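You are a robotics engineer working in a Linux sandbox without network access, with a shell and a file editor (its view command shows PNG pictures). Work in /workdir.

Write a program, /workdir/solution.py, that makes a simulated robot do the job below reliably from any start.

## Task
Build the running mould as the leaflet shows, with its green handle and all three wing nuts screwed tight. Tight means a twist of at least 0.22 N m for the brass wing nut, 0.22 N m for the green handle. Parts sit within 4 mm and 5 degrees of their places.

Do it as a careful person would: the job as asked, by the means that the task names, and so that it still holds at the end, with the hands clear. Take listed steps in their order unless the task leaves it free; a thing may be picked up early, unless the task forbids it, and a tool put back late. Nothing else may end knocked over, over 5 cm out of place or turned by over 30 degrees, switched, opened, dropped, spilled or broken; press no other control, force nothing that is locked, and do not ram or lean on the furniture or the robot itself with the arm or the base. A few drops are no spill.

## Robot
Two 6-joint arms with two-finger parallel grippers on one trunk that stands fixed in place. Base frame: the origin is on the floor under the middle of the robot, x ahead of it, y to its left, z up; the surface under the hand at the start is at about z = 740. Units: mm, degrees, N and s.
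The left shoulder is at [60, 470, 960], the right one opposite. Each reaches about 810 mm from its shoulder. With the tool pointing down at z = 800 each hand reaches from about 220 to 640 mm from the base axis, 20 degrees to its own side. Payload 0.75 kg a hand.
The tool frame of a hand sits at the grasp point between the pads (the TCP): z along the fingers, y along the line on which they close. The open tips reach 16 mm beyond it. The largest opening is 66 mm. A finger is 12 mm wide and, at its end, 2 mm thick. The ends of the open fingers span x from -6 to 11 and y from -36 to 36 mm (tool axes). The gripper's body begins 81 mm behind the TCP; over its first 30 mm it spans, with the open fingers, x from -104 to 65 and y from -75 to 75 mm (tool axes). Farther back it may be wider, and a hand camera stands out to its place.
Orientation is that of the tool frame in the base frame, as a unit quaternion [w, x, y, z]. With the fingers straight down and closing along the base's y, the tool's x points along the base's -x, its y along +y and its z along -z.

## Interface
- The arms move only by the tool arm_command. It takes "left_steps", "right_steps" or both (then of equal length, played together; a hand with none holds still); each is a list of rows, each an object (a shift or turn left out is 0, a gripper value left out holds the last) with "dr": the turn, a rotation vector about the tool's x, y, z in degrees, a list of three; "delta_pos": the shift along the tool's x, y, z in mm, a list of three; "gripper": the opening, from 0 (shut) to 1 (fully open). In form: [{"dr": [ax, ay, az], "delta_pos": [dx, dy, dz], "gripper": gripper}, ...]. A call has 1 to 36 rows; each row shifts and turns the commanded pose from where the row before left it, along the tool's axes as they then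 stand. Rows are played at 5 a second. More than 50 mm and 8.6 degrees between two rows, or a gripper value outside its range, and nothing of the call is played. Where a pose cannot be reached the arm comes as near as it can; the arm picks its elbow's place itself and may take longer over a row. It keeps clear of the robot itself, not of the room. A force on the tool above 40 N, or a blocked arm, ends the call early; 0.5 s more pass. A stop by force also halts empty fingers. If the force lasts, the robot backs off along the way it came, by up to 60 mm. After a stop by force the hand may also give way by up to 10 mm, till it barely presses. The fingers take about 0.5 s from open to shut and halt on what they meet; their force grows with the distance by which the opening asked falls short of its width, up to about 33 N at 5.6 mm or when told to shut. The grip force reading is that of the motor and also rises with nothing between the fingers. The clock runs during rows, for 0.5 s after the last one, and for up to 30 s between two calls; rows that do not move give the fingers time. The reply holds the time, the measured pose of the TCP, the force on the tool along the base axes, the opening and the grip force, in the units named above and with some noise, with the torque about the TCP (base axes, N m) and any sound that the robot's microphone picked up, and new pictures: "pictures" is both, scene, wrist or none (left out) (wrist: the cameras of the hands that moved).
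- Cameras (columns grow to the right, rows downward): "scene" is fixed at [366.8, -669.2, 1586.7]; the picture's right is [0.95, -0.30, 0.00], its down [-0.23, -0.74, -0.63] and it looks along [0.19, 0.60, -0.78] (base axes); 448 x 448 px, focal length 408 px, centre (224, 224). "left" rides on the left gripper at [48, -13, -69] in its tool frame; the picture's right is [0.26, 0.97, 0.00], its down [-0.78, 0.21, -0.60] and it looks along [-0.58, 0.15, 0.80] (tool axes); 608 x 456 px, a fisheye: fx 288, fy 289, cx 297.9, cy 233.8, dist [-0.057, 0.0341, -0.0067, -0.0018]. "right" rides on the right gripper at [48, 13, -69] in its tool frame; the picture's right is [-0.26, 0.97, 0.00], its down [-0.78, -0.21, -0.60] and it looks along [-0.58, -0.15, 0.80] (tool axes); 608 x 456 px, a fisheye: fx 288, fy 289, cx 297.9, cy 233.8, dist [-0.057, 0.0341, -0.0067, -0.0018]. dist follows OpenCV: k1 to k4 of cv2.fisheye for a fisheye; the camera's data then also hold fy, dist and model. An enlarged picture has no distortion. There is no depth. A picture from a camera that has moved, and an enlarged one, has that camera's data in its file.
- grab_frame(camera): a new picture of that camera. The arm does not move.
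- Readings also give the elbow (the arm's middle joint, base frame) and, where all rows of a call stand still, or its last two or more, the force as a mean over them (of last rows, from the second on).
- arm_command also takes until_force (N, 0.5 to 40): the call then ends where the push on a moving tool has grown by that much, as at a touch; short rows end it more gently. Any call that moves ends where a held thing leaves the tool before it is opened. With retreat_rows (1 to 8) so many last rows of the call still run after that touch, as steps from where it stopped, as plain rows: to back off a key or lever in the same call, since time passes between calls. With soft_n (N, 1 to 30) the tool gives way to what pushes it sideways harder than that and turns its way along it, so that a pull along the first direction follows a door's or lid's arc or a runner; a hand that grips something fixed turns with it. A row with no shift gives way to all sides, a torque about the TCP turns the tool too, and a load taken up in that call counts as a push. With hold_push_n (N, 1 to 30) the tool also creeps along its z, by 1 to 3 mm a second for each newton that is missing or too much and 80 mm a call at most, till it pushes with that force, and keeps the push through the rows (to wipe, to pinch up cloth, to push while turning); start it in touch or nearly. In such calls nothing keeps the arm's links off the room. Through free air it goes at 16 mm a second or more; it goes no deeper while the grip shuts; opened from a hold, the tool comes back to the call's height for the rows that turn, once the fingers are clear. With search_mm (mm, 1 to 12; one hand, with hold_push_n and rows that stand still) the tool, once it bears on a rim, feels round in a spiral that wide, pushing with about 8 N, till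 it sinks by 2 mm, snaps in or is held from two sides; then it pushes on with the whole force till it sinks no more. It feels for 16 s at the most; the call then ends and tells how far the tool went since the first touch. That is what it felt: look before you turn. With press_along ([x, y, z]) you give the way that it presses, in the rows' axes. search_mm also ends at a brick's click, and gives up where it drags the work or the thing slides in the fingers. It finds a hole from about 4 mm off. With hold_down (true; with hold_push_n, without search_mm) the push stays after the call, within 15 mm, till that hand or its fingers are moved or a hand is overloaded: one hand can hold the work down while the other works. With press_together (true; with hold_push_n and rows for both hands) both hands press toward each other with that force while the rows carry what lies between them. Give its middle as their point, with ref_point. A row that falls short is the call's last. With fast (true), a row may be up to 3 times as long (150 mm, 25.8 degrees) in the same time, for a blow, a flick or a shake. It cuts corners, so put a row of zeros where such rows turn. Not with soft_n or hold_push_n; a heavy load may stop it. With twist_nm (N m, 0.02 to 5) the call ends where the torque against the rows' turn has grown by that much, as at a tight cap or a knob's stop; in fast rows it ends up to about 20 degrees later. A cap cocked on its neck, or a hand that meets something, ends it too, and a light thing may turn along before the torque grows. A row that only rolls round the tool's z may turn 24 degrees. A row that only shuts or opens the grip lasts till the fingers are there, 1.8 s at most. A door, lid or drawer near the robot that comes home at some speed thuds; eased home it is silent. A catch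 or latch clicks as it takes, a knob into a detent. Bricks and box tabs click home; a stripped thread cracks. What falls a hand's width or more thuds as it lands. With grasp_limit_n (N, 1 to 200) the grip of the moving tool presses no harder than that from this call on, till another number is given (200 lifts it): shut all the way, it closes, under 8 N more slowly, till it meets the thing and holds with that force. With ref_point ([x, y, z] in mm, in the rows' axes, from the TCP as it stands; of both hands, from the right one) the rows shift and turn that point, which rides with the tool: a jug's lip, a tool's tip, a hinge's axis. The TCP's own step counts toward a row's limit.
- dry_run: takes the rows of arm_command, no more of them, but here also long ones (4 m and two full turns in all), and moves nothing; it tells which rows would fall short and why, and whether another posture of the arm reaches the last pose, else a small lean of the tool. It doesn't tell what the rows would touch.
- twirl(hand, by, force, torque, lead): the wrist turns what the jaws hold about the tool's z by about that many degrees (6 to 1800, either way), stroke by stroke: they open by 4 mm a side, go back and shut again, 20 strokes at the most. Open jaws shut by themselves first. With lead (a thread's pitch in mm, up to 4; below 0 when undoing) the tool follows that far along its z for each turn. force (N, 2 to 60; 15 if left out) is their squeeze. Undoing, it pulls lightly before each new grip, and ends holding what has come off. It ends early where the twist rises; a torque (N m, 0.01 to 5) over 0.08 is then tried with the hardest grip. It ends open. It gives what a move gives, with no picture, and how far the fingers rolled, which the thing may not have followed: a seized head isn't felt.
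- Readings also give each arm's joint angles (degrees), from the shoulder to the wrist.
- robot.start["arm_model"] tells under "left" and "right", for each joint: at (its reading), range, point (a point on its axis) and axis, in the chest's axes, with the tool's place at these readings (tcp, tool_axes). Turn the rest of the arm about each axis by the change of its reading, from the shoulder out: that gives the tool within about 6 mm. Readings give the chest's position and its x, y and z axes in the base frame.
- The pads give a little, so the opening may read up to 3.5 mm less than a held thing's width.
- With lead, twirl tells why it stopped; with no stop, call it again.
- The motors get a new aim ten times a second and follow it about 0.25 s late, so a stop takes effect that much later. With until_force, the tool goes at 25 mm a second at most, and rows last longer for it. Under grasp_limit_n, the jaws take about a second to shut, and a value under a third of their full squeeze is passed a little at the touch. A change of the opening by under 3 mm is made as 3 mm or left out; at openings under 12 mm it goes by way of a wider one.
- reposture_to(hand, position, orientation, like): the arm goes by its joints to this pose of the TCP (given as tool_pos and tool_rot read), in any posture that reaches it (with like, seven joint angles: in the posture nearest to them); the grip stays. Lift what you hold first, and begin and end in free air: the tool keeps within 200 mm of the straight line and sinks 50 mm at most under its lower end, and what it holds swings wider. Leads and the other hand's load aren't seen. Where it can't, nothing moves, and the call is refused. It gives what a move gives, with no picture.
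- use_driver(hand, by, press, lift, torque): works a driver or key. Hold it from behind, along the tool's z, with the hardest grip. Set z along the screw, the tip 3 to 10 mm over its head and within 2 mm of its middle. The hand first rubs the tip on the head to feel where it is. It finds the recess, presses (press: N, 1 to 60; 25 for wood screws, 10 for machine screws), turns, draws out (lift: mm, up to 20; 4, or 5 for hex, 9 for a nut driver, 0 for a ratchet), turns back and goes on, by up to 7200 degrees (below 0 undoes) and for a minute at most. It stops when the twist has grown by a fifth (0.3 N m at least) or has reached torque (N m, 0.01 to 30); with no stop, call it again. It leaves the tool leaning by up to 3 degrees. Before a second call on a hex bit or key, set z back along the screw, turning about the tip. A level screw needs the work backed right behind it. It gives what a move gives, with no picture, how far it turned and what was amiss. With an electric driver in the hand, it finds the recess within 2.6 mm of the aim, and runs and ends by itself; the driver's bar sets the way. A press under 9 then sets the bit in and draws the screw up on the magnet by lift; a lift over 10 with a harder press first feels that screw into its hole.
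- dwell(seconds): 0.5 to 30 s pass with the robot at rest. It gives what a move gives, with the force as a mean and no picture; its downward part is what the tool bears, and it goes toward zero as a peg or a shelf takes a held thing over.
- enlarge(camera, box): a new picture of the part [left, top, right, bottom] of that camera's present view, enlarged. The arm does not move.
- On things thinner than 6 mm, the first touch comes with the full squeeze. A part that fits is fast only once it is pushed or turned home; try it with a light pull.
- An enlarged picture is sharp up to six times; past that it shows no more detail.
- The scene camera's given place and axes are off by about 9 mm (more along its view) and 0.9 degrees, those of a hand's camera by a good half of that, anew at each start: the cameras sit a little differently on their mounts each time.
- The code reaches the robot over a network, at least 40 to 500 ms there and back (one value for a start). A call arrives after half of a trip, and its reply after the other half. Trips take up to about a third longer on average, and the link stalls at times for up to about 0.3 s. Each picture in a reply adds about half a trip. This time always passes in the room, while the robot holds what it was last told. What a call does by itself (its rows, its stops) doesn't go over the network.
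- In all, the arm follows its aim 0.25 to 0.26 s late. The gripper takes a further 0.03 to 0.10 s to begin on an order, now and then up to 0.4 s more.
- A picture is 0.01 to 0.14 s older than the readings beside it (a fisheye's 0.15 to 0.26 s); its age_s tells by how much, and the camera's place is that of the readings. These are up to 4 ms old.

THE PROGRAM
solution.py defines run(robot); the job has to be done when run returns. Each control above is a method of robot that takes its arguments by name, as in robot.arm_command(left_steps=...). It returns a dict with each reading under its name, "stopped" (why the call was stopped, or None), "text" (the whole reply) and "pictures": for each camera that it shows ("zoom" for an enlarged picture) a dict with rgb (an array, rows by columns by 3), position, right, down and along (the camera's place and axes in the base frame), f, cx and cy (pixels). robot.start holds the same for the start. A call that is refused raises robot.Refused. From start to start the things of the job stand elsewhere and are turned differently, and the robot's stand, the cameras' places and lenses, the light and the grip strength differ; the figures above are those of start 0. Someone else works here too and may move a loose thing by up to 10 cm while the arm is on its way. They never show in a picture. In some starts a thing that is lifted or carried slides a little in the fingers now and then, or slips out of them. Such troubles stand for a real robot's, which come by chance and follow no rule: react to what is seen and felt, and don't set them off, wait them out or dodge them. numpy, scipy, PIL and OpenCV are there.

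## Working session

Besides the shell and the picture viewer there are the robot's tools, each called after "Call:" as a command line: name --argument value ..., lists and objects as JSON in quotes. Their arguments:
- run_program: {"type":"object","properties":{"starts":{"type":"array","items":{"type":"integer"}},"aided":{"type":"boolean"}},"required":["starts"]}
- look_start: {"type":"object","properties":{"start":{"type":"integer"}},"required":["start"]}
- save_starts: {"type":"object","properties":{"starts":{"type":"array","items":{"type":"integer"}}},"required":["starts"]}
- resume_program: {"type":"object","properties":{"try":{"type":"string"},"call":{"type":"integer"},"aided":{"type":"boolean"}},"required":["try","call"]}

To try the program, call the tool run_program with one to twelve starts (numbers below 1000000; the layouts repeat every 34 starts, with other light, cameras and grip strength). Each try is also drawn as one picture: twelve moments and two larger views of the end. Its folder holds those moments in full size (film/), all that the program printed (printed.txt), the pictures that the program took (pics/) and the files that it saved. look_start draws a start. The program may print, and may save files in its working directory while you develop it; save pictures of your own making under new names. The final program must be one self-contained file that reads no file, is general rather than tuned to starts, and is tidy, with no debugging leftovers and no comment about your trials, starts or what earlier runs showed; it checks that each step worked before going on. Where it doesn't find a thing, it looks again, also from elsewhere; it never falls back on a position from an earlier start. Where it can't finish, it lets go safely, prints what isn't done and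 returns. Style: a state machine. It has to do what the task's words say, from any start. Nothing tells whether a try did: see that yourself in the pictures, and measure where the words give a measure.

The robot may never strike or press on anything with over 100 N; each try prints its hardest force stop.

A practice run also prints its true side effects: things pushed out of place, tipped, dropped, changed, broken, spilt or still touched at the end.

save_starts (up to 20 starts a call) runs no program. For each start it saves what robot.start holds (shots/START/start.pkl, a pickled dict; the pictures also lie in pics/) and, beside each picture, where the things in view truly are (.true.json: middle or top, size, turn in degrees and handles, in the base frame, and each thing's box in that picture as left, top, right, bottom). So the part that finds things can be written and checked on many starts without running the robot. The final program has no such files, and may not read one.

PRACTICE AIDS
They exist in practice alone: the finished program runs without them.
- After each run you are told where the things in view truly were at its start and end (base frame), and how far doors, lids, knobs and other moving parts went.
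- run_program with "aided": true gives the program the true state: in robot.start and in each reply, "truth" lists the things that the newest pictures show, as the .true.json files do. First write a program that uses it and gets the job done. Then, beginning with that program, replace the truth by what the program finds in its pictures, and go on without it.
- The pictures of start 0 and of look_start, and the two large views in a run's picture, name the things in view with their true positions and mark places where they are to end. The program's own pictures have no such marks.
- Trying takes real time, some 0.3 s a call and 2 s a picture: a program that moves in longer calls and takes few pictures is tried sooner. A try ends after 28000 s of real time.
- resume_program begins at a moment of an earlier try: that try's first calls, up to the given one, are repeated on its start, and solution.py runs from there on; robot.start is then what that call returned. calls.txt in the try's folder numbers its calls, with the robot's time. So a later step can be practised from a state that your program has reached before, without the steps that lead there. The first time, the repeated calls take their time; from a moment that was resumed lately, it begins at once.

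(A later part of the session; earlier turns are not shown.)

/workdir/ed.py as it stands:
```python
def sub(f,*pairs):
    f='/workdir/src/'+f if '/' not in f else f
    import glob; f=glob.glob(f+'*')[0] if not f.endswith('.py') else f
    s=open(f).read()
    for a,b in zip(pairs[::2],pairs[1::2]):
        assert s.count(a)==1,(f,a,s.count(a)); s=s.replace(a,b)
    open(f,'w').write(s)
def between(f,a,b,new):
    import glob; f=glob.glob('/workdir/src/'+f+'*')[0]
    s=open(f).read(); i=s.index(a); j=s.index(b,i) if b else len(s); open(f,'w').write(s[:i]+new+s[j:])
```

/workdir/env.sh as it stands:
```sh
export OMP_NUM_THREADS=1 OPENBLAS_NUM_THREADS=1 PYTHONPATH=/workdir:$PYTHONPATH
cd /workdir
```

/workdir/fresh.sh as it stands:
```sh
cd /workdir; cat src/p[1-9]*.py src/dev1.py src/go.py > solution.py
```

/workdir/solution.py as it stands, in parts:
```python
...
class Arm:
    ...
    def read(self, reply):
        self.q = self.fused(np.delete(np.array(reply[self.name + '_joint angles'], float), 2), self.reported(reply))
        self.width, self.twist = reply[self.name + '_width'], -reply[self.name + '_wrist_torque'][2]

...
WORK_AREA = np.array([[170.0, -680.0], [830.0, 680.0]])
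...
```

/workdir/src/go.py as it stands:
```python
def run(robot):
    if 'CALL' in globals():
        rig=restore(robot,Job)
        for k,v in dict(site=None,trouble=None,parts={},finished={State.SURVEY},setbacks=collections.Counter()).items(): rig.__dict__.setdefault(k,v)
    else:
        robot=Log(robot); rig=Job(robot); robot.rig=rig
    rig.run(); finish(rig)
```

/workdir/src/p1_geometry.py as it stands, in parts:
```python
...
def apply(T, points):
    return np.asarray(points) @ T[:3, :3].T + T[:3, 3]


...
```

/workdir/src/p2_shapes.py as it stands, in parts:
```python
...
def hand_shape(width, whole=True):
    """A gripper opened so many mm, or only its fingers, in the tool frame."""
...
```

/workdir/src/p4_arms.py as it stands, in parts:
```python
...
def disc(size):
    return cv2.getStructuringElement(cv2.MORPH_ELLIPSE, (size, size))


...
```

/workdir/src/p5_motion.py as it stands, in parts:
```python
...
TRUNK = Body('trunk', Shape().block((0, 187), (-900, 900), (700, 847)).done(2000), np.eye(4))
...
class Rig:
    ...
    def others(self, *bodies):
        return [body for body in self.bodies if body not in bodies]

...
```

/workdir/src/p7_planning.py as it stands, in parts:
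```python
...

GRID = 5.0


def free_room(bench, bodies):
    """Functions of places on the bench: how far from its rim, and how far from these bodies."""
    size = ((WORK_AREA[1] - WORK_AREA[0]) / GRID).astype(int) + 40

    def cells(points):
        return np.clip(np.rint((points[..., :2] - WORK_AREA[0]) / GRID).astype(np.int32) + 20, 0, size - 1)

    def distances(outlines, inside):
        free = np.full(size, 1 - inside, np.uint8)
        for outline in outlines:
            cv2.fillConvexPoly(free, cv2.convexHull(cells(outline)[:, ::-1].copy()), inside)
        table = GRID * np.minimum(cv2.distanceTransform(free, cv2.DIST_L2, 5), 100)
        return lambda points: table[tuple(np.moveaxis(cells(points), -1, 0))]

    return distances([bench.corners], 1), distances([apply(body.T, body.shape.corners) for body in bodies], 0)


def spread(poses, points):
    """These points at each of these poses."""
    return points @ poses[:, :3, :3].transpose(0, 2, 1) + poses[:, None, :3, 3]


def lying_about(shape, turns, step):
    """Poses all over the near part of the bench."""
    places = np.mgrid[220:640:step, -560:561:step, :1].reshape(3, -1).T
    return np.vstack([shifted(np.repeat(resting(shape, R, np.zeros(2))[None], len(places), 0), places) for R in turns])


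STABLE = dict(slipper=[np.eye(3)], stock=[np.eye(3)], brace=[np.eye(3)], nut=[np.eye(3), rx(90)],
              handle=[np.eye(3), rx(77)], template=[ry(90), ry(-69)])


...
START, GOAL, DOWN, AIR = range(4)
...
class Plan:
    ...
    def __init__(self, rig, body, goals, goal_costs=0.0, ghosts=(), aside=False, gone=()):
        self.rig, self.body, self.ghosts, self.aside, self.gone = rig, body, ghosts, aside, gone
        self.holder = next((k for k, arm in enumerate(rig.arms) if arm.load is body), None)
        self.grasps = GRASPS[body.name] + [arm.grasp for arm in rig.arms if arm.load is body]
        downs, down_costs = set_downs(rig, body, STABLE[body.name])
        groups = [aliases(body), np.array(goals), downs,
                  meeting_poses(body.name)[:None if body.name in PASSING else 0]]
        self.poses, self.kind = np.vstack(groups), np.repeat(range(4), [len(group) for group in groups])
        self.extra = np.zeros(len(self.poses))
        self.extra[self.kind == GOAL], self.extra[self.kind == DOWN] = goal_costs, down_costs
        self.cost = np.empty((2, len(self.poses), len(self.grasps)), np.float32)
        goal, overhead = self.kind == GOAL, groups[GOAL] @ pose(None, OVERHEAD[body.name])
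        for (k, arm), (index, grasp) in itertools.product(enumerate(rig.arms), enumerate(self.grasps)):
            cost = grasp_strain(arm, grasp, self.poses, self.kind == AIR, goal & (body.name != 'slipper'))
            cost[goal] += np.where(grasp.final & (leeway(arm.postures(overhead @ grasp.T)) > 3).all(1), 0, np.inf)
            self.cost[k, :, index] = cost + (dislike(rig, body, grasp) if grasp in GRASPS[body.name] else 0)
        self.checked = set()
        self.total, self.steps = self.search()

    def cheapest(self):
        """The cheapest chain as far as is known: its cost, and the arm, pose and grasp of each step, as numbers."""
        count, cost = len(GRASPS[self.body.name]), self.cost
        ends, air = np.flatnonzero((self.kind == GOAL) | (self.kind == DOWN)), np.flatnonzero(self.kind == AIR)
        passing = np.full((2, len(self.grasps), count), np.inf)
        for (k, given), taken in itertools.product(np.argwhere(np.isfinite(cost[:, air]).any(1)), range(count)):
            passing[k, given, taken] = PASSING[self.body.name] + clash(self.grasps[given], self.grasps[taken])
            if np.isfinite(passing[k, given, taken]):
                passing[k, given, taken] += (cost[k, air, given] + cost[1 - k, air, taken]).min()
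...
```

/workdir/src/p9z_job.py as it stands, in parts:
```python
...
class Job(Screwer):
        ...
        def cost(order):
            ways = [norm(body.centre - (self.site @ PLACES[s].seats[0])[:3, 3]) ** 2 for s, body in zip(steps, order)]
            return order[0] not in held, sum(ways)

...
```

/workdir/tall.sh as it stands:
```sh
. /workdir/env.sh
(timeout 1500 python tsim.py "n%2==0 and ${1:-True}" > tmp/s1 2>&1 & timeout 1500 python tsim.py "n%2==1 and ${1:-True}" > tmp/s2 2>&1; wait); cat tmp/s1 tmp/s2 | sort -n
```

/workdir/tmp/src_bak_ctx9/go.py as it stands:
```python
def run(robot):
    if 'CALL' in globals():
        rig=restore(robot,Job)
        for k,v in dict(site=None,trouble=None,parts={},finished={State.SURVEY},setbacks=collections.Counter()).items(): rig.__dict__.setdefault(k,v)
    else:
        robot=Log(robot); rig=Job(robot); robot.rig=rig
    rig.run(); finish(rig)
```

```bash
. /workdir/env.sh; cd /workdir; python - <<'E'
from ed import *
between('p7','GRID = 5.0','def spread(','''GRID = 5.0
GRID_SIZE = ((WORK_AREA[1] - WORK_AREA[0]) / GRID).astype(int) + 40


def cells(points):
    return np.clip(np.rint((points[..., :2] - WORK_AREA[0]) / GRID).astype(np.int32) + 20, 0, GRID_SIZE - 1)


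def look_up(table):
    return lambda points: table[tuple(np.moveaxis(cells(points), -1, 0))]


def heights(solids):
    """A map of the bench with the tops of these convex solids."""
    table = np.zeros(GRID_SIZE, np.float32)
    for corners in sorted(solids, key=lambda corners: corners[:, 2].max()):
        cv2.fillConvexPoly(table, cv2.convexHull(cells(corners)[:, ::-1].copy()), corners[:, 2].max())
    return table


def skyline(bodies, ghosts):
    """A function of places on the bench: how high a hand has to stay there."""
    tables = [cv2.dilate(heights([apply(body.T, hull) for body in group for hull in body.shape.hulls]), disc(size)) + margin
              for group, size, margin in ((bodies, 3, 3), (ghosts, 9, 20))]
    return look_up(np.maximum(*tables))


def free_room(bench, bodies):
    """Functions of places on the bench: how far from its rim, and how far from these bodies."""
    masks = heights([bench.corners]) > 0, heights([apply(body.T, body.shape.corners) for body in bodies]) == 0
    return [look_up(GRID * np.minimum(cv2.distanceTransform(mask.astype(np.uint8), cv2.DIST_L2, 5), 100)) for mask in masks]


''')
sub('p7','''        self.checked = set()
        self.total''','''        self.prune()
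        self.checked = set()
        self.total''','''    def cheapest(self):''','''    def prune(self):
        """Rules out the set-downs at which the hand would plainly be among other things."""
        roof = skyline(self.rig.others(self.body, *self.gone) + [TRUNK], self.ghosts)
        for index, grasp in enumerate(self.grasps):
            nodes = np.flatnonzero((self.kind == DOWN) & np.isfinite(self.cost[..., index]).any(0))
            points = spread(self.poses[nodes] @ grasp.T, hand_shape(round(grasp.opening)).skin[::20])
            self.cost[:, nodes[(points[..., 2] < roof(points)).any(1)], index] = np.inf

    def cheapest(self):''')
E
python -c "
from lib import *
print(len(hand_shape(58).skin),len(hand_shape(58).corners))"
time timeout 570 bash tall.sh 'n in (2,12,17,9)' | cut -c1-330
```

```text
1453 56
2 66s [380.  60.] -160  sl3 SLIDE-br(inf>0.1,50) nu~8 | st2l te6Hr ha7ddl[1.2] br3r br2r nu10ddddl[0.6] nu5ddr[0.2] nu8ddddr[0.3]
9 88s [380.  80.] -80  sl4 | st2l te9Hr ha10ddddl[0.2] br10Hl br4r nu11Hl[0.1] nu5ddr[0.5] nu14Hl[3.3]
12 34s [300.  80.] -80  sl4 ha~6 nu~8 nu~10 nu~6 | st2l te2l ha2l[0.2] br8ddl br2r nu2l[0.1] nu9ddddr[0.1] nu10ddddl[0.1]
17 38s [340. 100.] 180  sl3 ha~8 SLIDE-br(inf>0.1,50) | st2l te6Hr ha5ddl[1.3] br2r br2r nu11ddddl[0.1] nu11Hl[0.1] nu7ddddr[0.1]
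real	2m5.753s
user	3m39.665s
sys	0m0.736s
```

```bash
. /workdir/env.sh; cd /workdir; sed -i '1i PATIENCE=3' src/go.py; bash fresh.sh; python -c "import ast;ast.parse(open('solution.py').read())"
```

```text
(no output)
```

Call:
run_program --starts '[0,3,8,17]' --aided true

```text
start 0: the program ran to its end; ended at 1207 s after 608 calls; force stops 0; side effects: none; picture: runs/038_start0/film.png
truly, at the start (base frame, mm): mould slipper middle [542.0, 8.0, 791.0], turned -57.0 degrees; mould stock middle [481.0, 213.0, 791.0], turned -78.0 degrees; zinc template middle [455.0, 308.0, 789.0], turned -93.0 degrees; red brace middle [476.0, -281.0, 746.0], turned 84.0 degrees; red brace middle [578.0, -306.0, 746.0], turned 95.0 degrees; green handle middle [621.0, -153.0, 757.0], turned 7.0 degrees; brass wing nut middle [362.0, 53.0, 748.0], turned -103.0 degrees; brass wing nut middle [365.0, -423.0, 748.0], turned -66.0 degrees; brass wing nut middle [673.0, -384.0, 748.0], turned -175.0 degrees; template rest middle [456.0, 308.0, 781.0], turned -93.0 degrees
truly, at the end (base frame, mm): mould slipper middle [336.0, -82.0, 791.0], turned -100.0 degrees; mould stock middle [401.0, -93.0, 791.0], turned -99.0 degrees; zinc template middle [413.0, -95.0, 777.0], turned -99.0 degrees; red brace middle [476.0, -281.0, 746.0], turned 84.0 degrees; red brace middle [578.0, -306.0, 746.0], turned 95.0 degrees; green handle middle [664.0, -140.0, 756.0], turned -78.0 degrees; brass wing nut middle [418.0, 477.0, 749.0], turned -120.0 degrees; brass wing nut middle [365.0, -423.0, 748.0], turned -66.0 degrees; brass wing nut middle [673.0, -384.0, 748.0], turned -175.0 degrees
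SLIPPER: the right arm was stopped: stopped in row 7 (right hand): the held thing left the tool; the commanded pose is now the measured one
HANDLE: the handle is not where it was
HANDLE: the handle has not slid as meant
HANDLE: the handle has not slid as meant
Not done: handle, low brace, high brace, low nut, high nut, stock nut

start 3: the program ran to its end; ended at 1313 s after 742 calls; force stops 3, the hardest at 44 N; side effects: horse grip is still touched; picture: runs/038_start3/film.png
truly, at the start (base frame, mm): mould slipper middle [386.0, 17.0, 791.0], turned 76.0 degrees; mould stock middle [596.0, 116.0, 791.0], turned -118.0 degrees; zinc template middle [625.0, 407.0, 748.0], turned 168.0 degrees; red brace middle [616.0, -127.0, 746.0], turned 118.0 degrees; red brace middle [588.0, -460.0, 746.0], turned 127.0 degrees; green handle middle [434.0, -368.0, 757.0], turned 63.0 degrees; brass wing nut middle [442.0, -301.0, 748.0], turned -173.0 degrees; brass wing nut middle [363.0, -382.0, 748.0], turned -8.0 degrees; brass wing nut middle [461.0, -242.0, 748.0], turned -119.0 degrees; template rest middle [581.0, 295.0, 781.0], turned -104.0 degrees
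truly, at the end (base frame, mm): mould slipper middle [242.0, -585.0, 1010.0], turned 39.0 degrees; mould stock middle [206.0, -538.0, 984.0], turned 39.0 degrees; zinc template middle [204.0, -533.0, 966.0], turned 39.0 degrees; red brace middle [556.0, -267.0, 746.0], turned 116.0 degrees; red brace middle [588.0, -460.0, 746.0], turned 127.0 degrees; green handle middle [223.0, -568.0, 1051.0], turned -112.0 degrees; brass wing nut middle [378.0, -522.0, 749.0], turned -90.0 degrees; brass wing nut middle [372.0, -399.0, 746.0], turned 42.0 degrees; brass wing nut middle [499.0, -563.0, 747.0], turned 149.0 degrees
HANDLE: the thread of the handle does not take
RECOVER: the right arm was stopped: stopped in row 22 (right hand): the force on the tool passed its limit at 42 N (the readings are from after the stop); the commanded pose is now the measured one
RECOVER: the right arm was stopped: stopped in row 4 (right hand): the force on the tool passed its limit at 43 N (the readings are from after the stop); the commanded pose is now the measured one
Not done: handle, low brace, high brace, low nut, high nut, stock nut
GIVE_UP: the right arm was stopped: stopped in row 4 (right hand): the force on the tool passed its limit at 44 N (the readings are from after the stop); the commanded pose is now the measured one

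start 8: the program ran to its end; ended at 1392 s after 754 calls; force stops 0; side effects: none; picture: runs/038_start8/film.png
truly, at the start (base frame, mm): mould slipper middle [429.0, 26.0, 791.0], turned -3.0 degrees; mould stock middle [406.0, 275.0, 791.0], turned -75.0 degrees; zinc template middle [578.0, 372.0, 752.0], turned -74.0 degrees; red brace middle [245.0, -174.0, 746.0], turned 73.0 degrees; red brace middle [425.0, -292.0, 746.0], turned -173.0 degrees; green handle middle [370.0, -456.0, 757.0], turned -171.0 degrees; brass wing nut middle [380.0, -174.0, 748.0], turned 20.0 degrees; brass wing nut middle [226.0, -388.0, 748.0], turned -108.0 degrees; brass wing nut middle [448.0, -368.0, 748.0], turned 110.0 degrees; template rest middle [385.0, 390.0, 781.0], turned -78.0 degrees; leaflet middle [759.0, 24.0, 873.0], turned -90.0 degrees
truly, at the end (base frame, mm): mould slipper middle [363.0, 89.0, 791.0], turned -117.0 degrees; mould stock middle [420.0, 61.0, 791.0], turned -116.0 degrees; zinc template middle [431.0, 56.0, 777.0], turned -116.0 degrees; red brace middle [538.0, -168.0, 746.0], turned -89.0 degrees; red brace middle [425.0, -292.0, 746.0], turned -173.0 degrees; green handle middle [370.0, 85.0, 839.0], turned -28.0 degrees; brass wing nut middle [337.0, -197.0, 749.0], turned 0.0 degrees; brass wing nut middle [226.0, -388.0, 748.0], turned -108.0 degrees; brass wing nut middle [448.0, -368.0, 748.0], turned 110.0 degrees; template rest middle [385.0, 390.0, 781.0], turned -78.0 degrees
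HANDLE: the left arm was stopped: stopped in row 4 (left hand): the held thing left the tool; the commanded pose is now the measured one
HANDLE: the left arm was stopped: stopped in row 35 (left hand): the held thing left the tool; the commanded pose is now the measured one
HANDLE: the handle is not where it was
Not done: handle, low brace, high brace, low nut, high nut, stock nut

start 17: the program ran to its end; ended at 1424 s after 761 calls; force stops 3, the hardest at 56 N; side effects: horse template is still touched; horse grip is still touched; picture: runs/038_start17/film.png
truly, at the start (base frame, mm): mould slipper middle [437.0, 91.0, 791.0], turned -179.0 degrees; mould stock middle [464.0, 263.0, 791.0], turned -95.0 degrees; zinc template middle [352.0, 389.0, 757.0], turned -8.0 degrees; red brace middle [231.0, -289.0, 746.0], turned 100.0 degrees; red brace middle [509.0, -278.0, 746.0], turned 34.0 degrees; green handle middle [564.0, -419.0, 757.0], turned 63.0 degrees; brass wing nut middle [477.0, -384.0, 748.0], turned 85.0 degrees; brass wing nut middle [369.0, -352.0, 748.0], turned 68.0 degrees; brass wing nut middle [428.0, -114.0, 748.0], turned 76.0 degrees
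truly, at the end (base frame, mm): mould slipper middle [214.0, 563.0, 1024.0], turned -96.0 degrees; mould stock middle [278.0, 555.0, 1022.0], turned -98.0 degrees; zinc template middle [290.0, 554.0, 1008.0], turned -98.0 degrees; red brace middle [273.0, -286.0, 746.0], turned 81.0 degrees; red brace middle [509.0, -278.0, 746.0], turned 34.0 degrees; green handle middle [222.0, 560.0, 1071.0], turned 18.0 degrees; brass wing nut middle [477.0, -384.0, 748.0], turned 85.0 degrees; brass wing nut middle [369.0, -352.0, 748.0], turned 68.0 degrees; brass wing nut middle [428.0, -114.0, 748.0], turned 76.0 degrees; template rest middle [485.0, 395.0, 781.0], turned -105.0 degrees
HANDLE: the thread of the handle does not take
RECOVER: the left arm was stopped: stopped in row 4 (left hand): the force on the tool passed its limit at 48 N (the readings are from after the stop); the commanded pose is now the measured one
RECOVER: the left arm was stopped: stopped in row 4 (left hand): the force on the tool passed its limit at 56 N (the readings are from after the stop); the commanded pose is now the measured one
Not done: handle, low brace, high brace, low nut, high nut, stock nut
GIVE_UP: the left arm was stopped: stopped in row 4 (left hand): the force on the tool passed its limit at 50 N (the readings are from after the stop); the commanded pose is now the measured one
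```

```bash
. /workdir/env.sh; cd /workdir; ls runs/038_start3; for s in 3 17; do echo "--- $s"; awk '/== HANDLE/{f=1} f' runs/038_start$s/trace.txt | head -52 | cut -c1-170; done
```

```text
calls.txt
film
film.png
log.pkl
pics
printed.txt
solution.py
trace.txt
--- 3
[349] == HANDLE
[349] handle rS(445,-346|t39) rD(420,-280|t38) rD(420,-280|t0) rG(347,-84|t0)
[353] confirm handle 0.66 [-5.34  1.69  0.79 -1.42  0.49 -3.98]
[356] confirm handle 0.79 [-0.54  0.81  0.31  1.95 -0.97  1.39]
[362] inspect handle 0.81 [-1.11  0.78  0.06 -0.17 -0.26  0.28] 34.30 [0. 0. 0.]
[362] handle rD(420,-280|t38) rD(420,-280|t0) rG(347,-84|t0)
[365] inspect handle 0.89 [ 0.23  0.14 -0.6  -0.01 -0.2   0.  ] 34.30 [0. 0. 0.]
[371] confirm handle 0.81 [-1.3  -0.81  1.38 -0.09 -0.08  0.54]
[371] handle rS(419,-281|t0) rG(347,-84|t0)
[375] confirm handle 0.70 [-1.57 -1.01  0.58 -1.58  0.71  0.19]
[378] confirm handle 0.68 [ 0.3   0.34  0.1   1.34 -0.82  0.16]
[384] inspect handle 0.65 [ 0.28  0.77 -0.37  0.19 -1.07  0.04] 34.10 [0. 0. 0.]
[384] handle rG(347,-84|t1)
[387] inspect handle 0.75 [ 0.06 -0.06  0.03  0.19  0.13 -0.07] 34.10 [0. 0. 0.]
[387] track 0.74 495 [ 0.47 -0.51 -0.09  0.  ] stock yaw -0.37
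[393] inspect handle 0.78 [ 0.01  0.16  0.08 -0.34  0.18 -0.04] 34.10 [0. 0. 0.]
[393] track 0.75 499 [-0.13  0.36 -0.13  0.05] stock yaw -0.37
[396] feed [0.8 1.1 2.2] tip 127.0
[399] feed [ 1.1 -0.4  1.9] tip 127.0
[402] feed [-0.9 -1.5  1.2] tip 125.6
[406] inspect handle 0.80 [-0.51 -0.32 -0.3   0.62 -1.19  0.06] 34.10 [0. 0. 0.]
[406] track 0.78 633 [ 0.46 -0.63 -0.07 -0.45] stock yaw 0.23
[406] thread 1.17 -0.54 157.96 34.10
[410] inspect handle 0.78 [-0.19 -0.03  0.11  0.21 -0.44  0.03] 34.10 [0. 0. 0.]
[410] track 0.73 467 [-1.06 -0.37 -0.21  0.8 ] stock yaw 0.23
[413] inspect handle 0.78 [-0.04  0.01  0.04 -0.07  0.02  0.07] 34.10 [0. 0. 0.]
[413] track 0.76 454 [ 0.24  0.16 -0.11  0.01] stock yaw 0.23
[416] feed [-0.1 -0.4  2.8] tip 124.3
[419] feed [-0.2 -0.6  1.3] tip 123.5
[422] feed [-0.5  0.   0.3] tip 123.4
[425] feed [-0.  -0.8  0.3] tip 123.1
[429] inspect handle 0.81 [-0.44 -0.08 -0.37  0.13 -0.95 -0.04] 34.10 [0. 0. 0.]
[429] track 0.81 658 [ 1.09  0.64  0.04 -0.12] stock yaw -0.60
[429] thread 0.32 -0.33 156.44 34.10
[433] inspect handle 0.79 [-0.07  0.04  0.14  0.02 -0.14 -0.06] 34.10 [0. 0. 0.]
[433] track 0.76 432 [ 1.29 -0.98 -0.11  1.46] stock yaw -1.62
[436] inspect handle 0.79 [-0.   -0.14 -0.    0.32  0.01 -0.1 ] 34.10 [0. 0. 0.]
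[436] track 0.74 434 [ 0.04  0.1  -0.06 -0.03] stock yaw -1.66
[439] feed [-1.4 -1.9  1.8] tip 122.7
[442] feed [-1.  -1.4  0.5] tip 122.8
[445] feed [-1.1 -1.8  0.4] tip 122.8
[448] feed [-1.1 -2.1  0.3] tip 122.9
[452] inspect handle 0.81 [ 0.1  -0.08 -0.07  0.08  0.21 -0.13] 33.80 [0. 0. 0.]
[452] track 0.81 660 [-0.29 -0.38 -0.04 -1.33] stock yaw 0.12
[452] thread 0.29 -0.46 156.52 33.80
[456] inspect handle 0.79 [-0.04  0.05  0.32  0.01  0.02 -0.  ] 33.80 [0. 0. 0.]
[456] track 0.55 425 [-0.04 -0.99  0.02  0.26] stock yaw 0.61
[462] inspect handle 0.82 [-0.02 -0.02  0.02  0.06 -0.01 -0.03] 33.80 [0. 0. 0.]
[462] track 0.56 423 [-0.32 -0.15 -0.02  0.12] stock yaw 0.66
[465] feed [-0.3  1.   2.4] tip 123.2
[468] feed [ 0.9 -1.1  0.6] tip 123.4
[471] feed [ 1.1 -0.8  0.6] tip 123.3
--- 17
[357] == HANDLE
[357] handle rS(580,-481|t1) rD(260,-80|t0) lD(260,-80|t0) lG(342,86|t0)
[361] confirm handle 0.68 [ 0.81 -0.25 -0.13 -0.77 -1.04 -0.23]
[365] confirm handle 0.66 [-0.14 -0.23  0.27 -0.42  0.59 -1.74]
[373] inspect handle 0.77 [ 0.75  0.68 -2.6   0.37 -0.28 -0.03] 34.30 [0. 0. 0.]
[373] handle rD(260,-80|t0) lD(260,-80|t0) lG(342,86|t0)
[377] inspect handle 0.76 [ 0.06 -0.05 -0.17  0.16  0.07 -0.12] 34.30 [0. 0. 0.]
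[386] confirm handle 0.65 [ 0.08 -0.64  1.13 -1.83 -0.43 -0.3 ]
[386] handle lS(260,-81|t2) lG(342,86|t0)
[392] confirm handle 0.67 [-0.57  1.48 -0.14  2.02  1.53  4.65]
[396] confirm handle 0.72 [ 1.44  0.25  1.   -0.44 -0.55  0.2 ]
[404] inspect handle 0.76 [-0.36 -0.09  0.24  0.18 -0.26 -0.11] 34.30 [0. 0. 0.]
[404] handle lG(342,86|t0)
[408] inspect handle 0.78 [-0.06 -0.01  0.13  0.02  0.01 -0.17] 34.30 [0. 0. 0.]
[408] track 0.79 542 [ 0.08 -0.62 -0.16  0.08] stock yaw -0.02
[413] inspect handle 0.77 [ 0.08 -0.05 -0.02  0.09  0.13 -0.25] 34.30 [0. 0. 0.]
[413] track 0.77 573 [-0.12  0.2  -0.33  0.02] stock yaw -0.02
[416] feed [ 0.1 -0.2  2.9] tip -126.5
[419] feed [-0.2  1.7  0.5] tip -126.4
[422] feed [-0.2  1.2 -0.1] tip -126.5
[425] feed [-0.3  1.2 -0.4] tip 126.0
[429] inspect handle 0.76 [-0.15  0.29 -0.41 -0.49 -0.69 -0.11] 34.30 [0. 0. 0.]
[429] track 0.78 539 [-0.03 -0.24 -0.15 -1.16] stock yaw 1.41
[429] thread -0.39 -1.03 -157.85 34.30
[433] inspect handle 0.76 [-0.32  0.09  0.19 -0.32 -0.65  0.16] 34.30 [0. 0. 0.]
[433] track 0.73 567 [-2.89  0.07 -0.3   3.8 ] stock yaw 1.41
[436] inspect handle 0.77 [ 0.    0.06  0.14 -0.05  0.29 -0.07] 34.30 [0. 0. 0.]
[436] track 0.73 567 [-0.01 -0.34 -0.28  0.03] stock yaw 1.41
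[439] feed [0.5 1.1 1.4] tip 125.8
[442] feed [0.7 0.7 1.1] tip 125.8
[445] feed [ 0.6  1.5 -0.2] tip 125.8
[448] feed [ 0.7  1.2 -0.1] tip 125.0
[451] feed [0.7 0.8 0.1] tip 124.6
[455] inspect handle 0.73 [-0.21  0.24 -0.43 -0.35 -0.64 -0.04] 34.30 [0. 0. 0.]
[455] track 0.78 544 [ 0.22 -1.31 -0.17 -0.73] stock yaw -0.63
[455] thread 0.06 -0.84 -155.71 34.30
[459] inspect handle 0.77 [-0.35  0.02  0.23 -0.15 -0.63 -0.28] 34.30 [0. 0. 0.]
[459] track 0.78 532 [-0.5   0.52 -0.31  1.7 ] stock yaw -0.63
[462] inspect handle 0.78 [-0.01  0.04 -0.03 -0.07 -0.04 -0.28] 34.30 [0. 0. 0.]
[462] track 0.78 526 [-0.3   0.04 -0.26  0.04] stock yaw -0.63
[465] feed [-0.1 -0.2  2. ] tip 122.9
[468] feed [-0.5  2.2  1.2] tip 122.6
[471] feed [-0.4  2.2 -0. ] tip 122.6
[474] feed [-0.5  2.1  0.1] tip 122.8
[477] feed [-0.7  1.8 -0. ] tip 122.2
[481] inspect handle 0.75 [-0.25  0.37 -0.16 -0.47 -0.27 -0.14] 34.30 [0. 0. 0.]
[481] track 0.83 556 [-0.38 -0.29 -0.16 -0.14] stock yaw -0.49
[481] thread -0.01 -0.97 -154.34 34.30
[485] inspect handle 0.75 [-0.1   0.02  0.09 -0.19 -0.29  0.13] 34.30 [0. 0. 0.]
[485] track 0.78 526 [-2.31  0.95 -0.2   2.78] stock yaw -0.49
[488] inspect handle 0.75 [ 0.03  0.   -0.02 -0.03  0.04  0.15] 34.30 [0. 0. 0.]
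[488] track 0.79 508 [ 0.23 -0.08 -0.17  0.04] stock yaw -0.49
```

```bash
. /workdir/env.sh; cd /workdir; for s in 0 8; do echo "--- $s"; awk '/== HANDLE/{f=1} f' runs/038_start$s/trace.txt | head -60 | cut -c1-190; done
```

```text
--- 0
[409] == HANDLE
[409] handle 
[409] slide handle right [-35.36 -35.36   0.  ] 49.08
[414] confirm handle 0.17 [-0.03  1.72  0.39 -0.63  0.18  3.95]
[414] Lost screw_on:2415>bring:1932>slide:1912>confirm:1722 : the handle is not where it was
[414] == RECOVER
[492] doubt leaflet 0.50 0.49 [ 0.13 -0.09 -0.01  0.11 -0.17  0.04]
[492] doubt handle 0.27 0.66 [ -63.59    3.57   -0.51    2.23   -2.12 -178.56]
[492] == HANDLE
[492] handle 
[492] slide handle right [-30.61 -73.91   0.  ] 47.67
[495] confirm handle 0.59 [-0.58  0.19  0.9   0.35 -0.03  0.53]
[499] pressing [ 0.33 -0.45 -0.54] 47.67
[500] slid [-4.95 -0.37 -9.  ]
[509] doubt handle 0.00 0.62 [29.9  66.37 -1.52  0.83 -1.58 -7.47]
[509] Lost screw_on:2415>bring:1932>slide:1922 : the handle has not slid as meant
[509] == RECOVER
[589] doubt leaflet 0.43 0.45 [ 4.18  0.32 -0.08  0.23 -0.55 -0.33]
[589] == HANDLE
[589] handle 
[589] slide handle right [-30.61 -73.91   0.  ] 47.67
[592] confirm handle 0.56 [ 0.25  0.6   0.36 -0.46 -0.1  -0.56]
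[596] pressing [ 0.35 -1.15 -2.23] 47.67
[597] slid [ -3.94  -1.24 -13.33]
[606] doubt handle 0.00 0.65 [28.36 65.87 -1.33  0.53 -0.98 -8.59]
[606] Lost screw_on:2415>bring:1932>slide:1922 : the handle has not slid as meant
[606] == GIVE_UP
--- 8
[397] == HANDLE
[397] handle rS(363,-466|t38) rD(260,-80|t38) lD(260,-80|t0) lG(390,40|t0)
[402] confirm handle 0.62 [-0.1  -0.01  0.9  -0.19  1.07  0.1 ]
[406] confirm handle 0.64 [ 0.46  0.33 -0.05 -0.63  0.01 -0.62]
[414] inspect handle 0.60 [-0.29  0.67  0.64 -0.58 -0.04  0.38] 34.20 [0. 0. 0.]
[414] handle rD(260,-80|t38) lD(260,-80|t0) lG(390,40|t0)
[418] inspect handle 0.65 [-0.33  0.1  -0.23 -0.06 -0.92  0.05] 34.20 [0. 0. 0.]
[424] confirm handle 0.55 [ 1.05 -0.05  1.65 -2.14 -0.84 -3.35]
[424] handle lS(261,-80|t2) lG(390,40|t0)
[429] confirm handle 0.69 [ 1.12  2.07  0.62  0.76 -0.03  1.74]
[433] confirm handle 0.70 [-0.22  0.59 -0.21  1.13  0.92  0.03]
[439] inspect handle 0.68 [-0.59 -0.3  -0.04  0.27 -0.78 -0.11] 34.20 [0. 0. 0.]
[439] handle lG(390,40|t1)
[443] inspect handle 0.69 [-0.17 -0.05  0.38  0.27  0.15 -0.08] 34.20 [0. 0. 0.]
[443] track 0.78 436 [ 0.93  0.89 -0.03 -0.02] stock yaw -0.22
[447] inspect handle 0.69 [ 0.07  0.03  0.02 -0.07  0.17  0.14] 34.20 [0. 0. 0.]
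[447] track 0.79 401 [-0.06  0.21  0.01 -0.07] stock yaw -0.22
[450] feed [-0.3 -0.9  2.6] tip -127.3
[453] feed [-0.   0.7  1.4] tip -126.5
[456] feed [-0.4  0.9  1.9] tip -124.7
[459] feed [ 0.3  0.8 -0.3] tip -125.1
[462] feed [ 0.2  1.2 -0.3] tip -125.2
[465] feed [-0.1  1.2 -0.4] tip -125.8
[469] inspect handle 0.69 [-0.34  0.18  0.52 -0.26 -0.74  0.09] 34.10 [0. 0. 0.]
[469] track 0.62 503 [ 0.53 -0.38  0.02 -0.02] stock yaw 0.02
[469] thread -0.42 -1.67 -163.78 34.10
[473] inspect handle 0.65 [-0.26 -0.15  0.57  0.17 -0.54  0.05] 33.90 [0. 0. 0.]
[473] track 0.77 415 [-0.31  0.44  0.05  0.75] stock yaw 0.02
[477] inspect handle 0.67 [ 0.05  0.05 -0.04 -0.13  0.02  0.14] 33.90 [0. 0. 0.]
[477] track 0.78 438 [-0.08 -0.03  0.08 -0.07] stock yaw 0.02
[480] feed [-0.3 -1.8  1.2] tip -127.0
[483] feed [ 0.7  0.8 -0.4] tip -127.4
[486] feed [ 0.6  0.7 -0.5] tip -127.7
[489] feed [ 0.5  0.7 -0.5] tip -127.8
[493] inspect handle 0.69 [ 0.21  0.28  0.12 -0.41  0.01  0.07] 33.30 [0. 0. 0.]
[493] track 0.51 494 [ 0.27 -0.56  0.19 -1.12] stock yaw 0.62
[493] thread -0.46 -1.20 -162.97 33.30
[497] inspect handle 0.69 [-0.17 -0.17  0.69  0.12 -0.29  0.15] 33.10 [0. 0. 0.]
[497] track 0.78 420 [ 0.04  0.29 -0.02  0.19] stock yaw 0.62
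[503] inspect handle 0.70 [ 0.18 -0.05 -0.01 -0.04  0.03  0.06] 33.00 [0. 0. 0.]
[503] track 0.59 443 [-2.35  1.04  0.04  0.41] stock yaw 0.62
[506] feed [-0.8  1.5 -0.5] tip 128.3
[509] feed [-1.   1.4 -0.7] tip 128.3
[513] inspect handle 0.69 [ 0.1   0.21  0.37 -0.25 -0.    0.11] 33.00 [0. 0. 0.]
[513] track 0.63 480 [-0.75 -0.43 -0.01 -0.6 ] stock yaw 1.18
[513] thread -0.72 -1.46 -163.00 33.00
[517] inspect handle 0.71 [ 0.15 -0.26  0.64  0.29  0.07  0.14] 32.60 [0. 0. 0.]
[517] track 0.64 447 [-0.66  2.48 -0.02  2.01] stock yaw 1.18
[523] inspect handle 0.70 [ 0.74  0.02  0.32 -0.17  1.28  0.36] 32.50 [0. 0. 0.]
[523] track 0.64 455 [-0.79  0.43  0.1   1.71] stock yaw -0.61
[526] feed [-0.3 -1.4 -0.3] tip -129.4
[529] feed [-0.2  0.3 -0.3] tip 129.5
[532] feed [ 0.1  0.4 -0.2] tip 129.0
[536] inspect handle 0.65 [-0.17  0.24  0.75 -0.36  0.21  0.13] 32.30 [0. 0. 0.]
[536] track 0.64 454 [-0.22 -0.58 -0.08 -0.79] stock yaw 0.02
[536] thread -0.17 -1.58 -163.11 32.30
[540] inspect handle 0.74 [ 0.18 -0.13  0.47  0.03  0.06  0.32] 32.20 [0. 0. 0.]
[540] track 0.79 456 [ 0.37  0.58 -0.03  2.04] stock yaw -1.31
[546] inspect handle 0.76 [ 0.34 -0.16  0.14  0.31  0.53  0.35] 32.20 [0. 0. 0.]
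[546] track 0.68 444 [-1.43  4.51  0.17  0.37] stock yaw 0.12
```

```bash
. /workdir/env.sh; cd /workdir; awk '/== HANDLE/{exit} {print}' runs/038_start0/trace.txt | grep -v "feed\|track" | cut -c1-190 | head -70
```

```text
[0] == SURVEY
[72] leaf 0.60 stoc 0.80 slip 0.74 brac 0.84 brac 0.83 temp 0.81 rest 0.77 hand 0.71 nut 0.78 nut 0.77 nut 0.77 []
[72] leaf 0.60 stoc 0.80 slip 0.74 brac 0.84 brac 0.83 temp 0.81 rest 0.77 hand 0.71 nut 0.78 nut 0.77 nut 0.77 []
[72] == PREPARE
[72] site? [340. -80.] -100.00 9.10 14.55
[72] site [340. -80.] -100.00 (224.35613637215303, 43.4775937390722)
[72] nut lS(374,54|t44) lD(420,480|t45)
[76] confirm nut 0.78 [ 0.82  0.12 -0.63 -0.07 -0.33 -0.41]
[80] confirm nut 0.68 [ 0.18 -0.02  0.16  0.13 -0.56  0.11]
[86] inspect nut 0.69 [-1.53  0.42 -0.16 -0.15 -0.67  0.1 ] 39.50 [0. 0. 0.]
[86] nut lD(420,480|t46)
[90] inspect nut 0.64 [ 1.95  1.2   0.11 -2.97  5.78 -2.84] 39.30 [0. 0. 0.]
[96] confirm nut 0.63 [ 0.05  0.65 -0.13  0.57  0.79 -0.41]
[96] == SLIPPER
[96] slipper lS(545,11|t30) lG(340,-80|t30)
[100] confirm slipper 0.57 [-0.21  1.17  0.   -0.1  -0.09 -0.09]
[104] confirm slipper 0.51 [ 0.05  0.05 -0.12  0.01 -0.08  0.07]
[110] inspect slipper 0.51 [-0.74  0.3  -0.26  0.14 -0.31 -0.16] 43.50 [0. 0. 0.]
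[110] slipper lG(340,-80|t29)
[113] inspect slipper 0.54 [-0.09 -0.08 -0.13  0.14  0.22 -0.05] 43.50 [0. 0. 0.]
[120] confirm slipper 0.58 [-0.33  1.56 -0.02 -0.06 -0.04 -0.06]
[120] handle rS(646,-146|t39) rD(500,-480|t38)
[125] confirm handle 0.65 [-1.06  0.73  1.42  0.45 -0.78 -0.13]
[130] confirm handle 0.82 [-0.27  0.11  0.06  0.21 -0.91  0.36]
[136] Stopped set_slipper:2402>make_room:2391>put_aside:2394>bring:1939>pick:1853>withdraw:1789>line:922>follow:900>play:879 : the right arm was stopped: stopped in row 7 (right hand): the h
[136] == RECOVER
[209] doubt handle 0.02 0.49 [ 11.93  21.7  -47.88  -1.35  -0.53 179.08]
[209] == SLIPPER
[209] slide handle right [-80.   0.   0.] 43.92
[212] confirm handle 0.46 [-0.78  1.28  0.04 -0.01  0.09 -3.78]
[216] pressing [-0.1   0.04 -2.99] 43.92
[217] slid [ -3.77  -2.09 -13.58]
[226] doubt handle 0.00 0.50 [138.71   3.51   1.22  -1.34   0.37 172.31]
[226] == STOCK
[226] stock lS(428,204|t30) lG(347,-81|t30)
[231] confirm stock 0.79 [-0.03 -0.46  0.05  0.01  0.03 -0.05]
[236] confirm stock 0.83 [0.04 0.12 0.02 0.15 0.03 0.1 ]
[241] inspect stock 0.63 [ 1.48 -0.18 -0.2   0.45  0.76  0.22] 17.30 [0. 0. 0.]
[244] inspect stock 0.65 [-0.26 -0.15  0.07  0.12 -0.17  0.1 ] 17.30 [ 0.81  0.   -0.67]
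[244] stock lG(347,-81|t29)
[247] inspect stock 0.67 [-3.26  0.42 -2.68 -0.38 -4.68 -0.31] 17.30 [ 0.81  0.   -0.67]
[251] inspect stock 0.71 [-0.02  0.07 -0.04 -0.05 -0.03 -0.04] 17.30 [ 0.81  0.   -0.67]
[309] == TEMPLATE
[309] template lS(389,315|t57) lG(347,-82|t57)
[313] confirm template 0.93 [0.18 1.77 0.35 1.8  0.09 0.03]
[316] confirm template 0.90 [-0.01 -0.75 -0.5  -0.45 -0.08  0.08]
[321] inspect template 0.90 [ 0.25 -0.52  0.1   0.09  0.1   0.51] 22.80 [0. 0. 0.]
[321] template lG(347,-82|t57)
[324] inspect template 0.87 [ 0.34 -0.53 -0.21  0.26 -0.15  0.33] 22.80 [0. 0. 0.]
[342] inspect template 0.87 [ 0.07 -0.03  0.02  0.04  0.03  0.01] 22.80 [0. 0. 0.]
[369] inspect template 0.90 [-0.06 -0.02  0.16  0.01  0.11  0.02] 22.80 [0. 0. 0.]
[378] inspect template 0.89 [-0.05  0.01  0.09  0.02  0.06  0.  ] 22.80 [0. 0. 0.]
[387] inspect template 0.90 [-0.1   0.02 -0.14 -0.    0.01 -0.01] 22.80 [0. 0. 0.]
```

```bash
. /workdir/env.sh; cd /workdir; for s in 0 3 8 17; do echo "--- $s"; awk '/== STOCK/{f=1} /== HANDLE/{exit} f' runs/038_start$s/trace.txt | grep "feed\|==\|taker" | awk '{ if ($2=="feed") {sub(/tip.*/,""); $1="";$2=""; gsub(/ +/," "); printf "%s", $0} else print "\n" $0}' | cut -c1-900; done; grep -h "slid\|pressing\|slide" runs/038_start{3,8,17}/trace.txt
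```

```text
--- 0

[226] == STOCK
 [-0.6 0.8 63.8] [ 1. 1.4 61.6] [ 0. 1.1 59.6] [ 0.6 0.8 55.5] [-0.4 -0.2 48.1] [-0.5 -0.2 48. ] [-0.4 0.1 40.9] [-0.5 0.1 40.7] [ 0.6 0.4 38.7] [ 0.6 0.4 38.7] [ 0.3 0.6 32.3] [ 0.3 0.6 32.3] [-0.7 -0.1 24.1] [-0.8 -0.1 24.1] [-0.8 -0.1 21.4] [-1. -0.1 21.2] [-0.7 -0.5 18.3] [-0.8 -0.5 18.2] [-0.5 -0.3 15.3] [-0.5 -0.3 15.2] [-0.6 0.2 12.2] [-0.8 0.2 12. ] [-0.7 -0.4 7.1] [-0.7 -0.4 7.1] [-0.8 -0.2 3.5] [-0.8 -0.2 3.3] [-0.7 1. 0. ] [-0.8 1. 0.1] [ 0.4 1.1 -0.1] [0.4 1.1 0. ] [ 0.3 0.8 -0. ] [0.3 0.8 0.1]
[309] == TEMPLATE
 [-2.1 -0.4 72.8] [-0.8 0.1 59.6] [-1.4 -0.2 48.5] [-1.1 1.6 43.8] [-0.6 0.4 35.3] [ 1.2 -0.5 28.5] [-0. 1.2 26. ] [ 0.6 1.2 25.6] [-0.8 -0.2 19.3] [-0.4 -0.3 19.7] [-0.3 -0.2 17. ] [ 0.1 -0.3 17.3] [ 0.7 0.1 14.5] [ 1.2 0.1 14.6] [ 1.1 0.4 14.5] [ 1.2 0.4 14.4] [ 2. 0.8 14.3] [ 1.6 0.8 14.3] [ 1.8 0.2 14.5] [ 2.3 0.2 14.4] [ 2.7 0.3 14.7] [ 2.3 0.4 14.5] [ 2.7 0.3 14.4] [ 2. 0.3 14.2] [ 2.8 0.7 14.2] [ 2.2 0.7 14.2] [ 0.3 -0.7 8.7] [ 0.4 -0.8 8.7] [-1.1 0.6 4.9] [-0.8 0.5 5.6] [-0.7 0.6 5.7] [0.1 0.6 2. ] [-0.4 0.5 2.4] [-0.5 0.6 2.5] [-0.7 0.2 0.4] [0. 0.2 0.2] [0.2 0.2 0.2] [-0.3 0.7 0.2] [0.3 0.7 0.3] [0.4 0.7 0.3] [1.5 0.9 0.4] [1.8 0.9 0.4] [1.8 0.9 0.4]
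--- 3

[164] == STOCK
 [ 0.4 -0.6 65.9] [ 1.3 -0.7 64.1] [-0.4 -0.3 60. ] [-1.5 -0.8 56.6] [-1.8 -0.8 47.5] [-1.8 -0.8 47.3] [-0.3 -0.8 39.9] [-0.2 -0.8 39.8] [-1.7 -0.8 31.9] [-1.7 -0.8 31.7] [-0.5 -0.4 25.9] [-0.4 -0.4 25.8] [-1.5 -0.8 22.6] [-1.6 -0.8 22.5] [-1.1 -0.8 20.4] [-1.2 -0.8 20.2] [-1.5 -0.7 19.3] [-1.6 -0.7 19.1] [-0.5 -0. 15. ] [-0.5 -0. 14.9] [-0.6 0.5 9.4] [-0.7 0.5 9.3] [-0.8 -0.4 3. ] [-0.8 -0.4 2.8] [-0.6 0.5 -0.3] [-0.6 0.5 -0.2] [-0.7 0.4 -0.2] [-0.8 0.4 -0.1] [-0.5 0.8 -0.2] [-0.5 0.8 -0.1]
[245] == TEMPLATE

[272] taker sees 0.91 [ 0.1  -2.64  4.33 -1.69 -1.02 -0.91]

[275] taker sees 0.85 [ 0.07 -0.12  1.74 -1.45  0.07  0.03]
 [-0.7 0.1 77.4] [ 2.4 -0.7 66.4] [ 1.1 -1.6 54.8] [-0.4 -0.2 47.9] [-0.1 -0.7 45.1] [ 0.2 0.1 36.5] [-0.1 0.1 32.7] [ 0.2 -0.4 30. ] [ 0.5 -0.7 25.1] [ 0.7 -0.3 19.3] [ 0.9 -0.4 20.4] [-1. -0.6 17. ] [-0.9 -0.7 17.2] [ 1.1 -0.7 13.4] [ 0.6 -0.7 13.4] [-0.3 0.1 10.3] [-0.7 0.1 10.3] [ 0.1 -0.6 5.3] [ 0.2 -0.7 5.7] [ 0.7 -0.7 2.8] [ 0.6 -0.7 3. ] [ 0.5 -0.7 3. ] [ 0.2 -0.4 -0.7] [ 0.2 -0.4 -0.4] [ 0.3 -0.4 -0.3] [-1.9 0.2 -0.5] [-1.9 0.2 -0.5] [-1.8 0.2 -0.5] [-0.3 0.4 -0.9] [-0.4 0.4 -0.5] [-0.3 0.4 -0.4]
--- 8

[199] == STOCK
 [ 2.4 0.5 64. ] [ 0.5 1.1 61.1] [-0.6 -0.8 60.9] [ 0.3 1. 58.1] [ 0.5 0.8 54.1] [ 0.7 0.8 48. ] [ 0.7 0.8 48. ] [-0.1 0. 41.9] [-0.1 0. 41.9] [ 1. 1.3 36.8] [ 1. 1.3 36.9] [ 0.1 0.4 30.2] [-0. 0.4 30.3] [ 0.3 0.3 27.3] [ 0.2 0.3 27.3] [ 1.2 1.1 24.5] [ 1.3 1.1 24.6] [ 0.4 0.1 20.3] [ 0.3 0.1 20.4] [ 0.5 -0.1 17. ] [ 0.5 -0.1 17. ] [ 0.6 1. 13.7] [ 0.7 1. 13.7] [ 0.6 0.8 10.9] [ 0.6 0.8 10.9] [0.2 0. 7.1] [0.2 0. 7.1] [0.2 0.5 3.6] [0.3 0.5 3.7] [0.5 0. 1.1] [0.6 0. 1. ] [-0.3 -0.8 -0.1] [-0.2 -0.8 0.1] [-0.3 -0.3 -0.5] [-0.2 -0.3 -0.2]
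[292] == TEMPLATE

[316] taker sees 0.86 [-0.16  2.99 -1.98  0.5   0.91 -0.38]

[319] taker sees 0.83 [ 0.3  -1.06  0.82 -0.59  0.04  0.01]
 [-1.1 0.1 75.6] [-0.5 0.7 62.4] [-0.9 0.6 49.3] [-1. 0.5 44.3] [-1.1 2.2 35.6] [-0.6 0. 34.7] [-1.4 0.4 31.4] [ 0.2 0.2 28.7] [ 1.1 0.6 22.9] [ 1. 0.5 23. ] [-0.8 -0. 21.5] [-0.5 0.1 20.4] [-0. 0.1 18.3] [-0.2 0.1 18.7] [ 0.2 0.7 14.1] [ 0. 0.8 13.5] [-0.2 1.2 10.3] [ 0.2 1.2 10.4] [ 0.2 -0.1 7.9] [ 0.4 -0.1 8.1] [-0.4 0.4 4.8] [-0.6 0.5 4.5] [-0.6 0.4 4.5] [-0.1 0.8 2.2] [-0.4 0.7 2.5] [-0.5 0.8 2.5] [ 0.1 -0.3 -0. ] [ 0.6 -0.3 -0. ] [ 0.6 -0.3 -0. ] [ 0.3 0.2 -0.1] [ 0.7 0.2 -0.1] [ 0.8 0.2 -0.1] [ 0.9 0.4 -0.1] [ 0.4 0.4 -0.3] [ 0.3 0.4 -0.3]
--- 17

[139] == STOCK
 [-0.9 0.6 65.6] [ 1.2 -2.4 62.5] [ 0.6 -1.6 59.5] [ 0.6 -1.5 57.6] [ 0.6 -1.7 55.2] [-0.6 -0.1 49.5] [-0.5 -0.1 49.5] [ 0.5 -1.5 44.6] [ 0.5 -1.5 44.5] [-0.2 -0.7 40. ] [-0.2 -0.7 40. ] [ 0.5 -0.7 34.8] [ 0.5 -0.7 34.8] [ 0.6 -1.3 29.6] [ 0.6 -1.3 29.6] [ 0.5 -1.1 27.9] [ 0.5 -1.1 27.8] [ 0.4 -1.2 25.3] [ 0.4 -1.2 25.2] [ 0. -0.8 23.5] [ 0. -0.8 23.5] [ 0.8 -1.7 21.6] [ 0.8 -1.7 21.5] [ 0.7 -1.5 19. ] [ 0.7 -1.5 18.8] [ 0.7 -1.4 17.3] [ 0.6 -1.4 17.2] [-0.1 -0.5 12.9] [-0.1 -0.5 12.8] [-0.2 -0.8 7.7] [-0.1 -0.8 7.5] [-0.2 -1. 3.1] [-0.2 -1. 3. ] [ 0.2 -0. 1. ] [ 0.1 -0. 0.8] [-0.1 -0.5 1.3] [-0.2 -0.5 1. ] [-0.1 -0.7 1.4] [-0.2 -0.7 1.2]
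[234] == TEMPLATE

[258] taker sees 0.86 [ 0.62 -0.85 -2.91  0.82 -0.32  0.48]

[261] taker sees 0.86 [-0.26  0.01  0.07 -0.03  0.1  -0.16]
 [ 0.2 0.5 78.4] [-0.4 -0. 66.4] [ 0.2 1.1 55.3] [ 0.6 1.1 48.7] [-1.5 -1.2 48.7] [-0.7 -0.9 44.3] [ 0.7 -0.5 37.9] [ 1.7 0.9 34.1] [ 1. -0.2 32.3] [ 0. -0.9 29.5] [ 0.2 -0.1 27.1] [-0.6 -0.4 22.3] [-0.8 -0.4 22.1] [ 1.3 0.6 19.4] [ 0.9 0.7 19.1] [ 0.3 -1.1 18.2] [ 0.7 -1.1 18.2] [ 0.3 0. 16.2] [ 0.1 0. 16.1] [-0.5 0.6 13.5] [-0.6 0.5 13.7] [-1.3 -0.1 13.1] [-0.9 -0.1 13.4] [-0.7 0.7 10. ] [-0.9 0.7 9.7] [-1.7 0. 7.2] [-1.8 0. 7.3] [-1.9 0. 7.3] [0.7 0. 5.6] [0.7 0. 5.6] [0.8 0. 5.6] [1.1 0. 4.7] [0.9 0. 4.6] [0.8 0. 4.6] [0.3 0.5 2.5] [0.2 0.6 2.1] [0.2 0.5 2. ] [-0.4 -0.5 -0.3] [-0.5 -0.5 -0.3] [-0.5 -0.5 -0.3] [-0.2 -1.2 0.2] [-0.5 -1.2 0.1] [-0.5 -1.2 0.1] [-0.3 -1.3 -0.1] [-0.6 -1.2 -0.3] [-0.6 -1.3 -0.4]
[100] slide brace right [ -61.23 -147.82    0.  ] 34.63
[108] pressing [1.75 0.75 0.09] 34.63
[109] slid [ 2.05  2.79 -0.09]
[122] slide brace right [50.  0.  0.] 43.77
[129] pressing [ 0.87  0.68 -0.17] 43.77
[130] slid [0.22 2.07 0.13]
```

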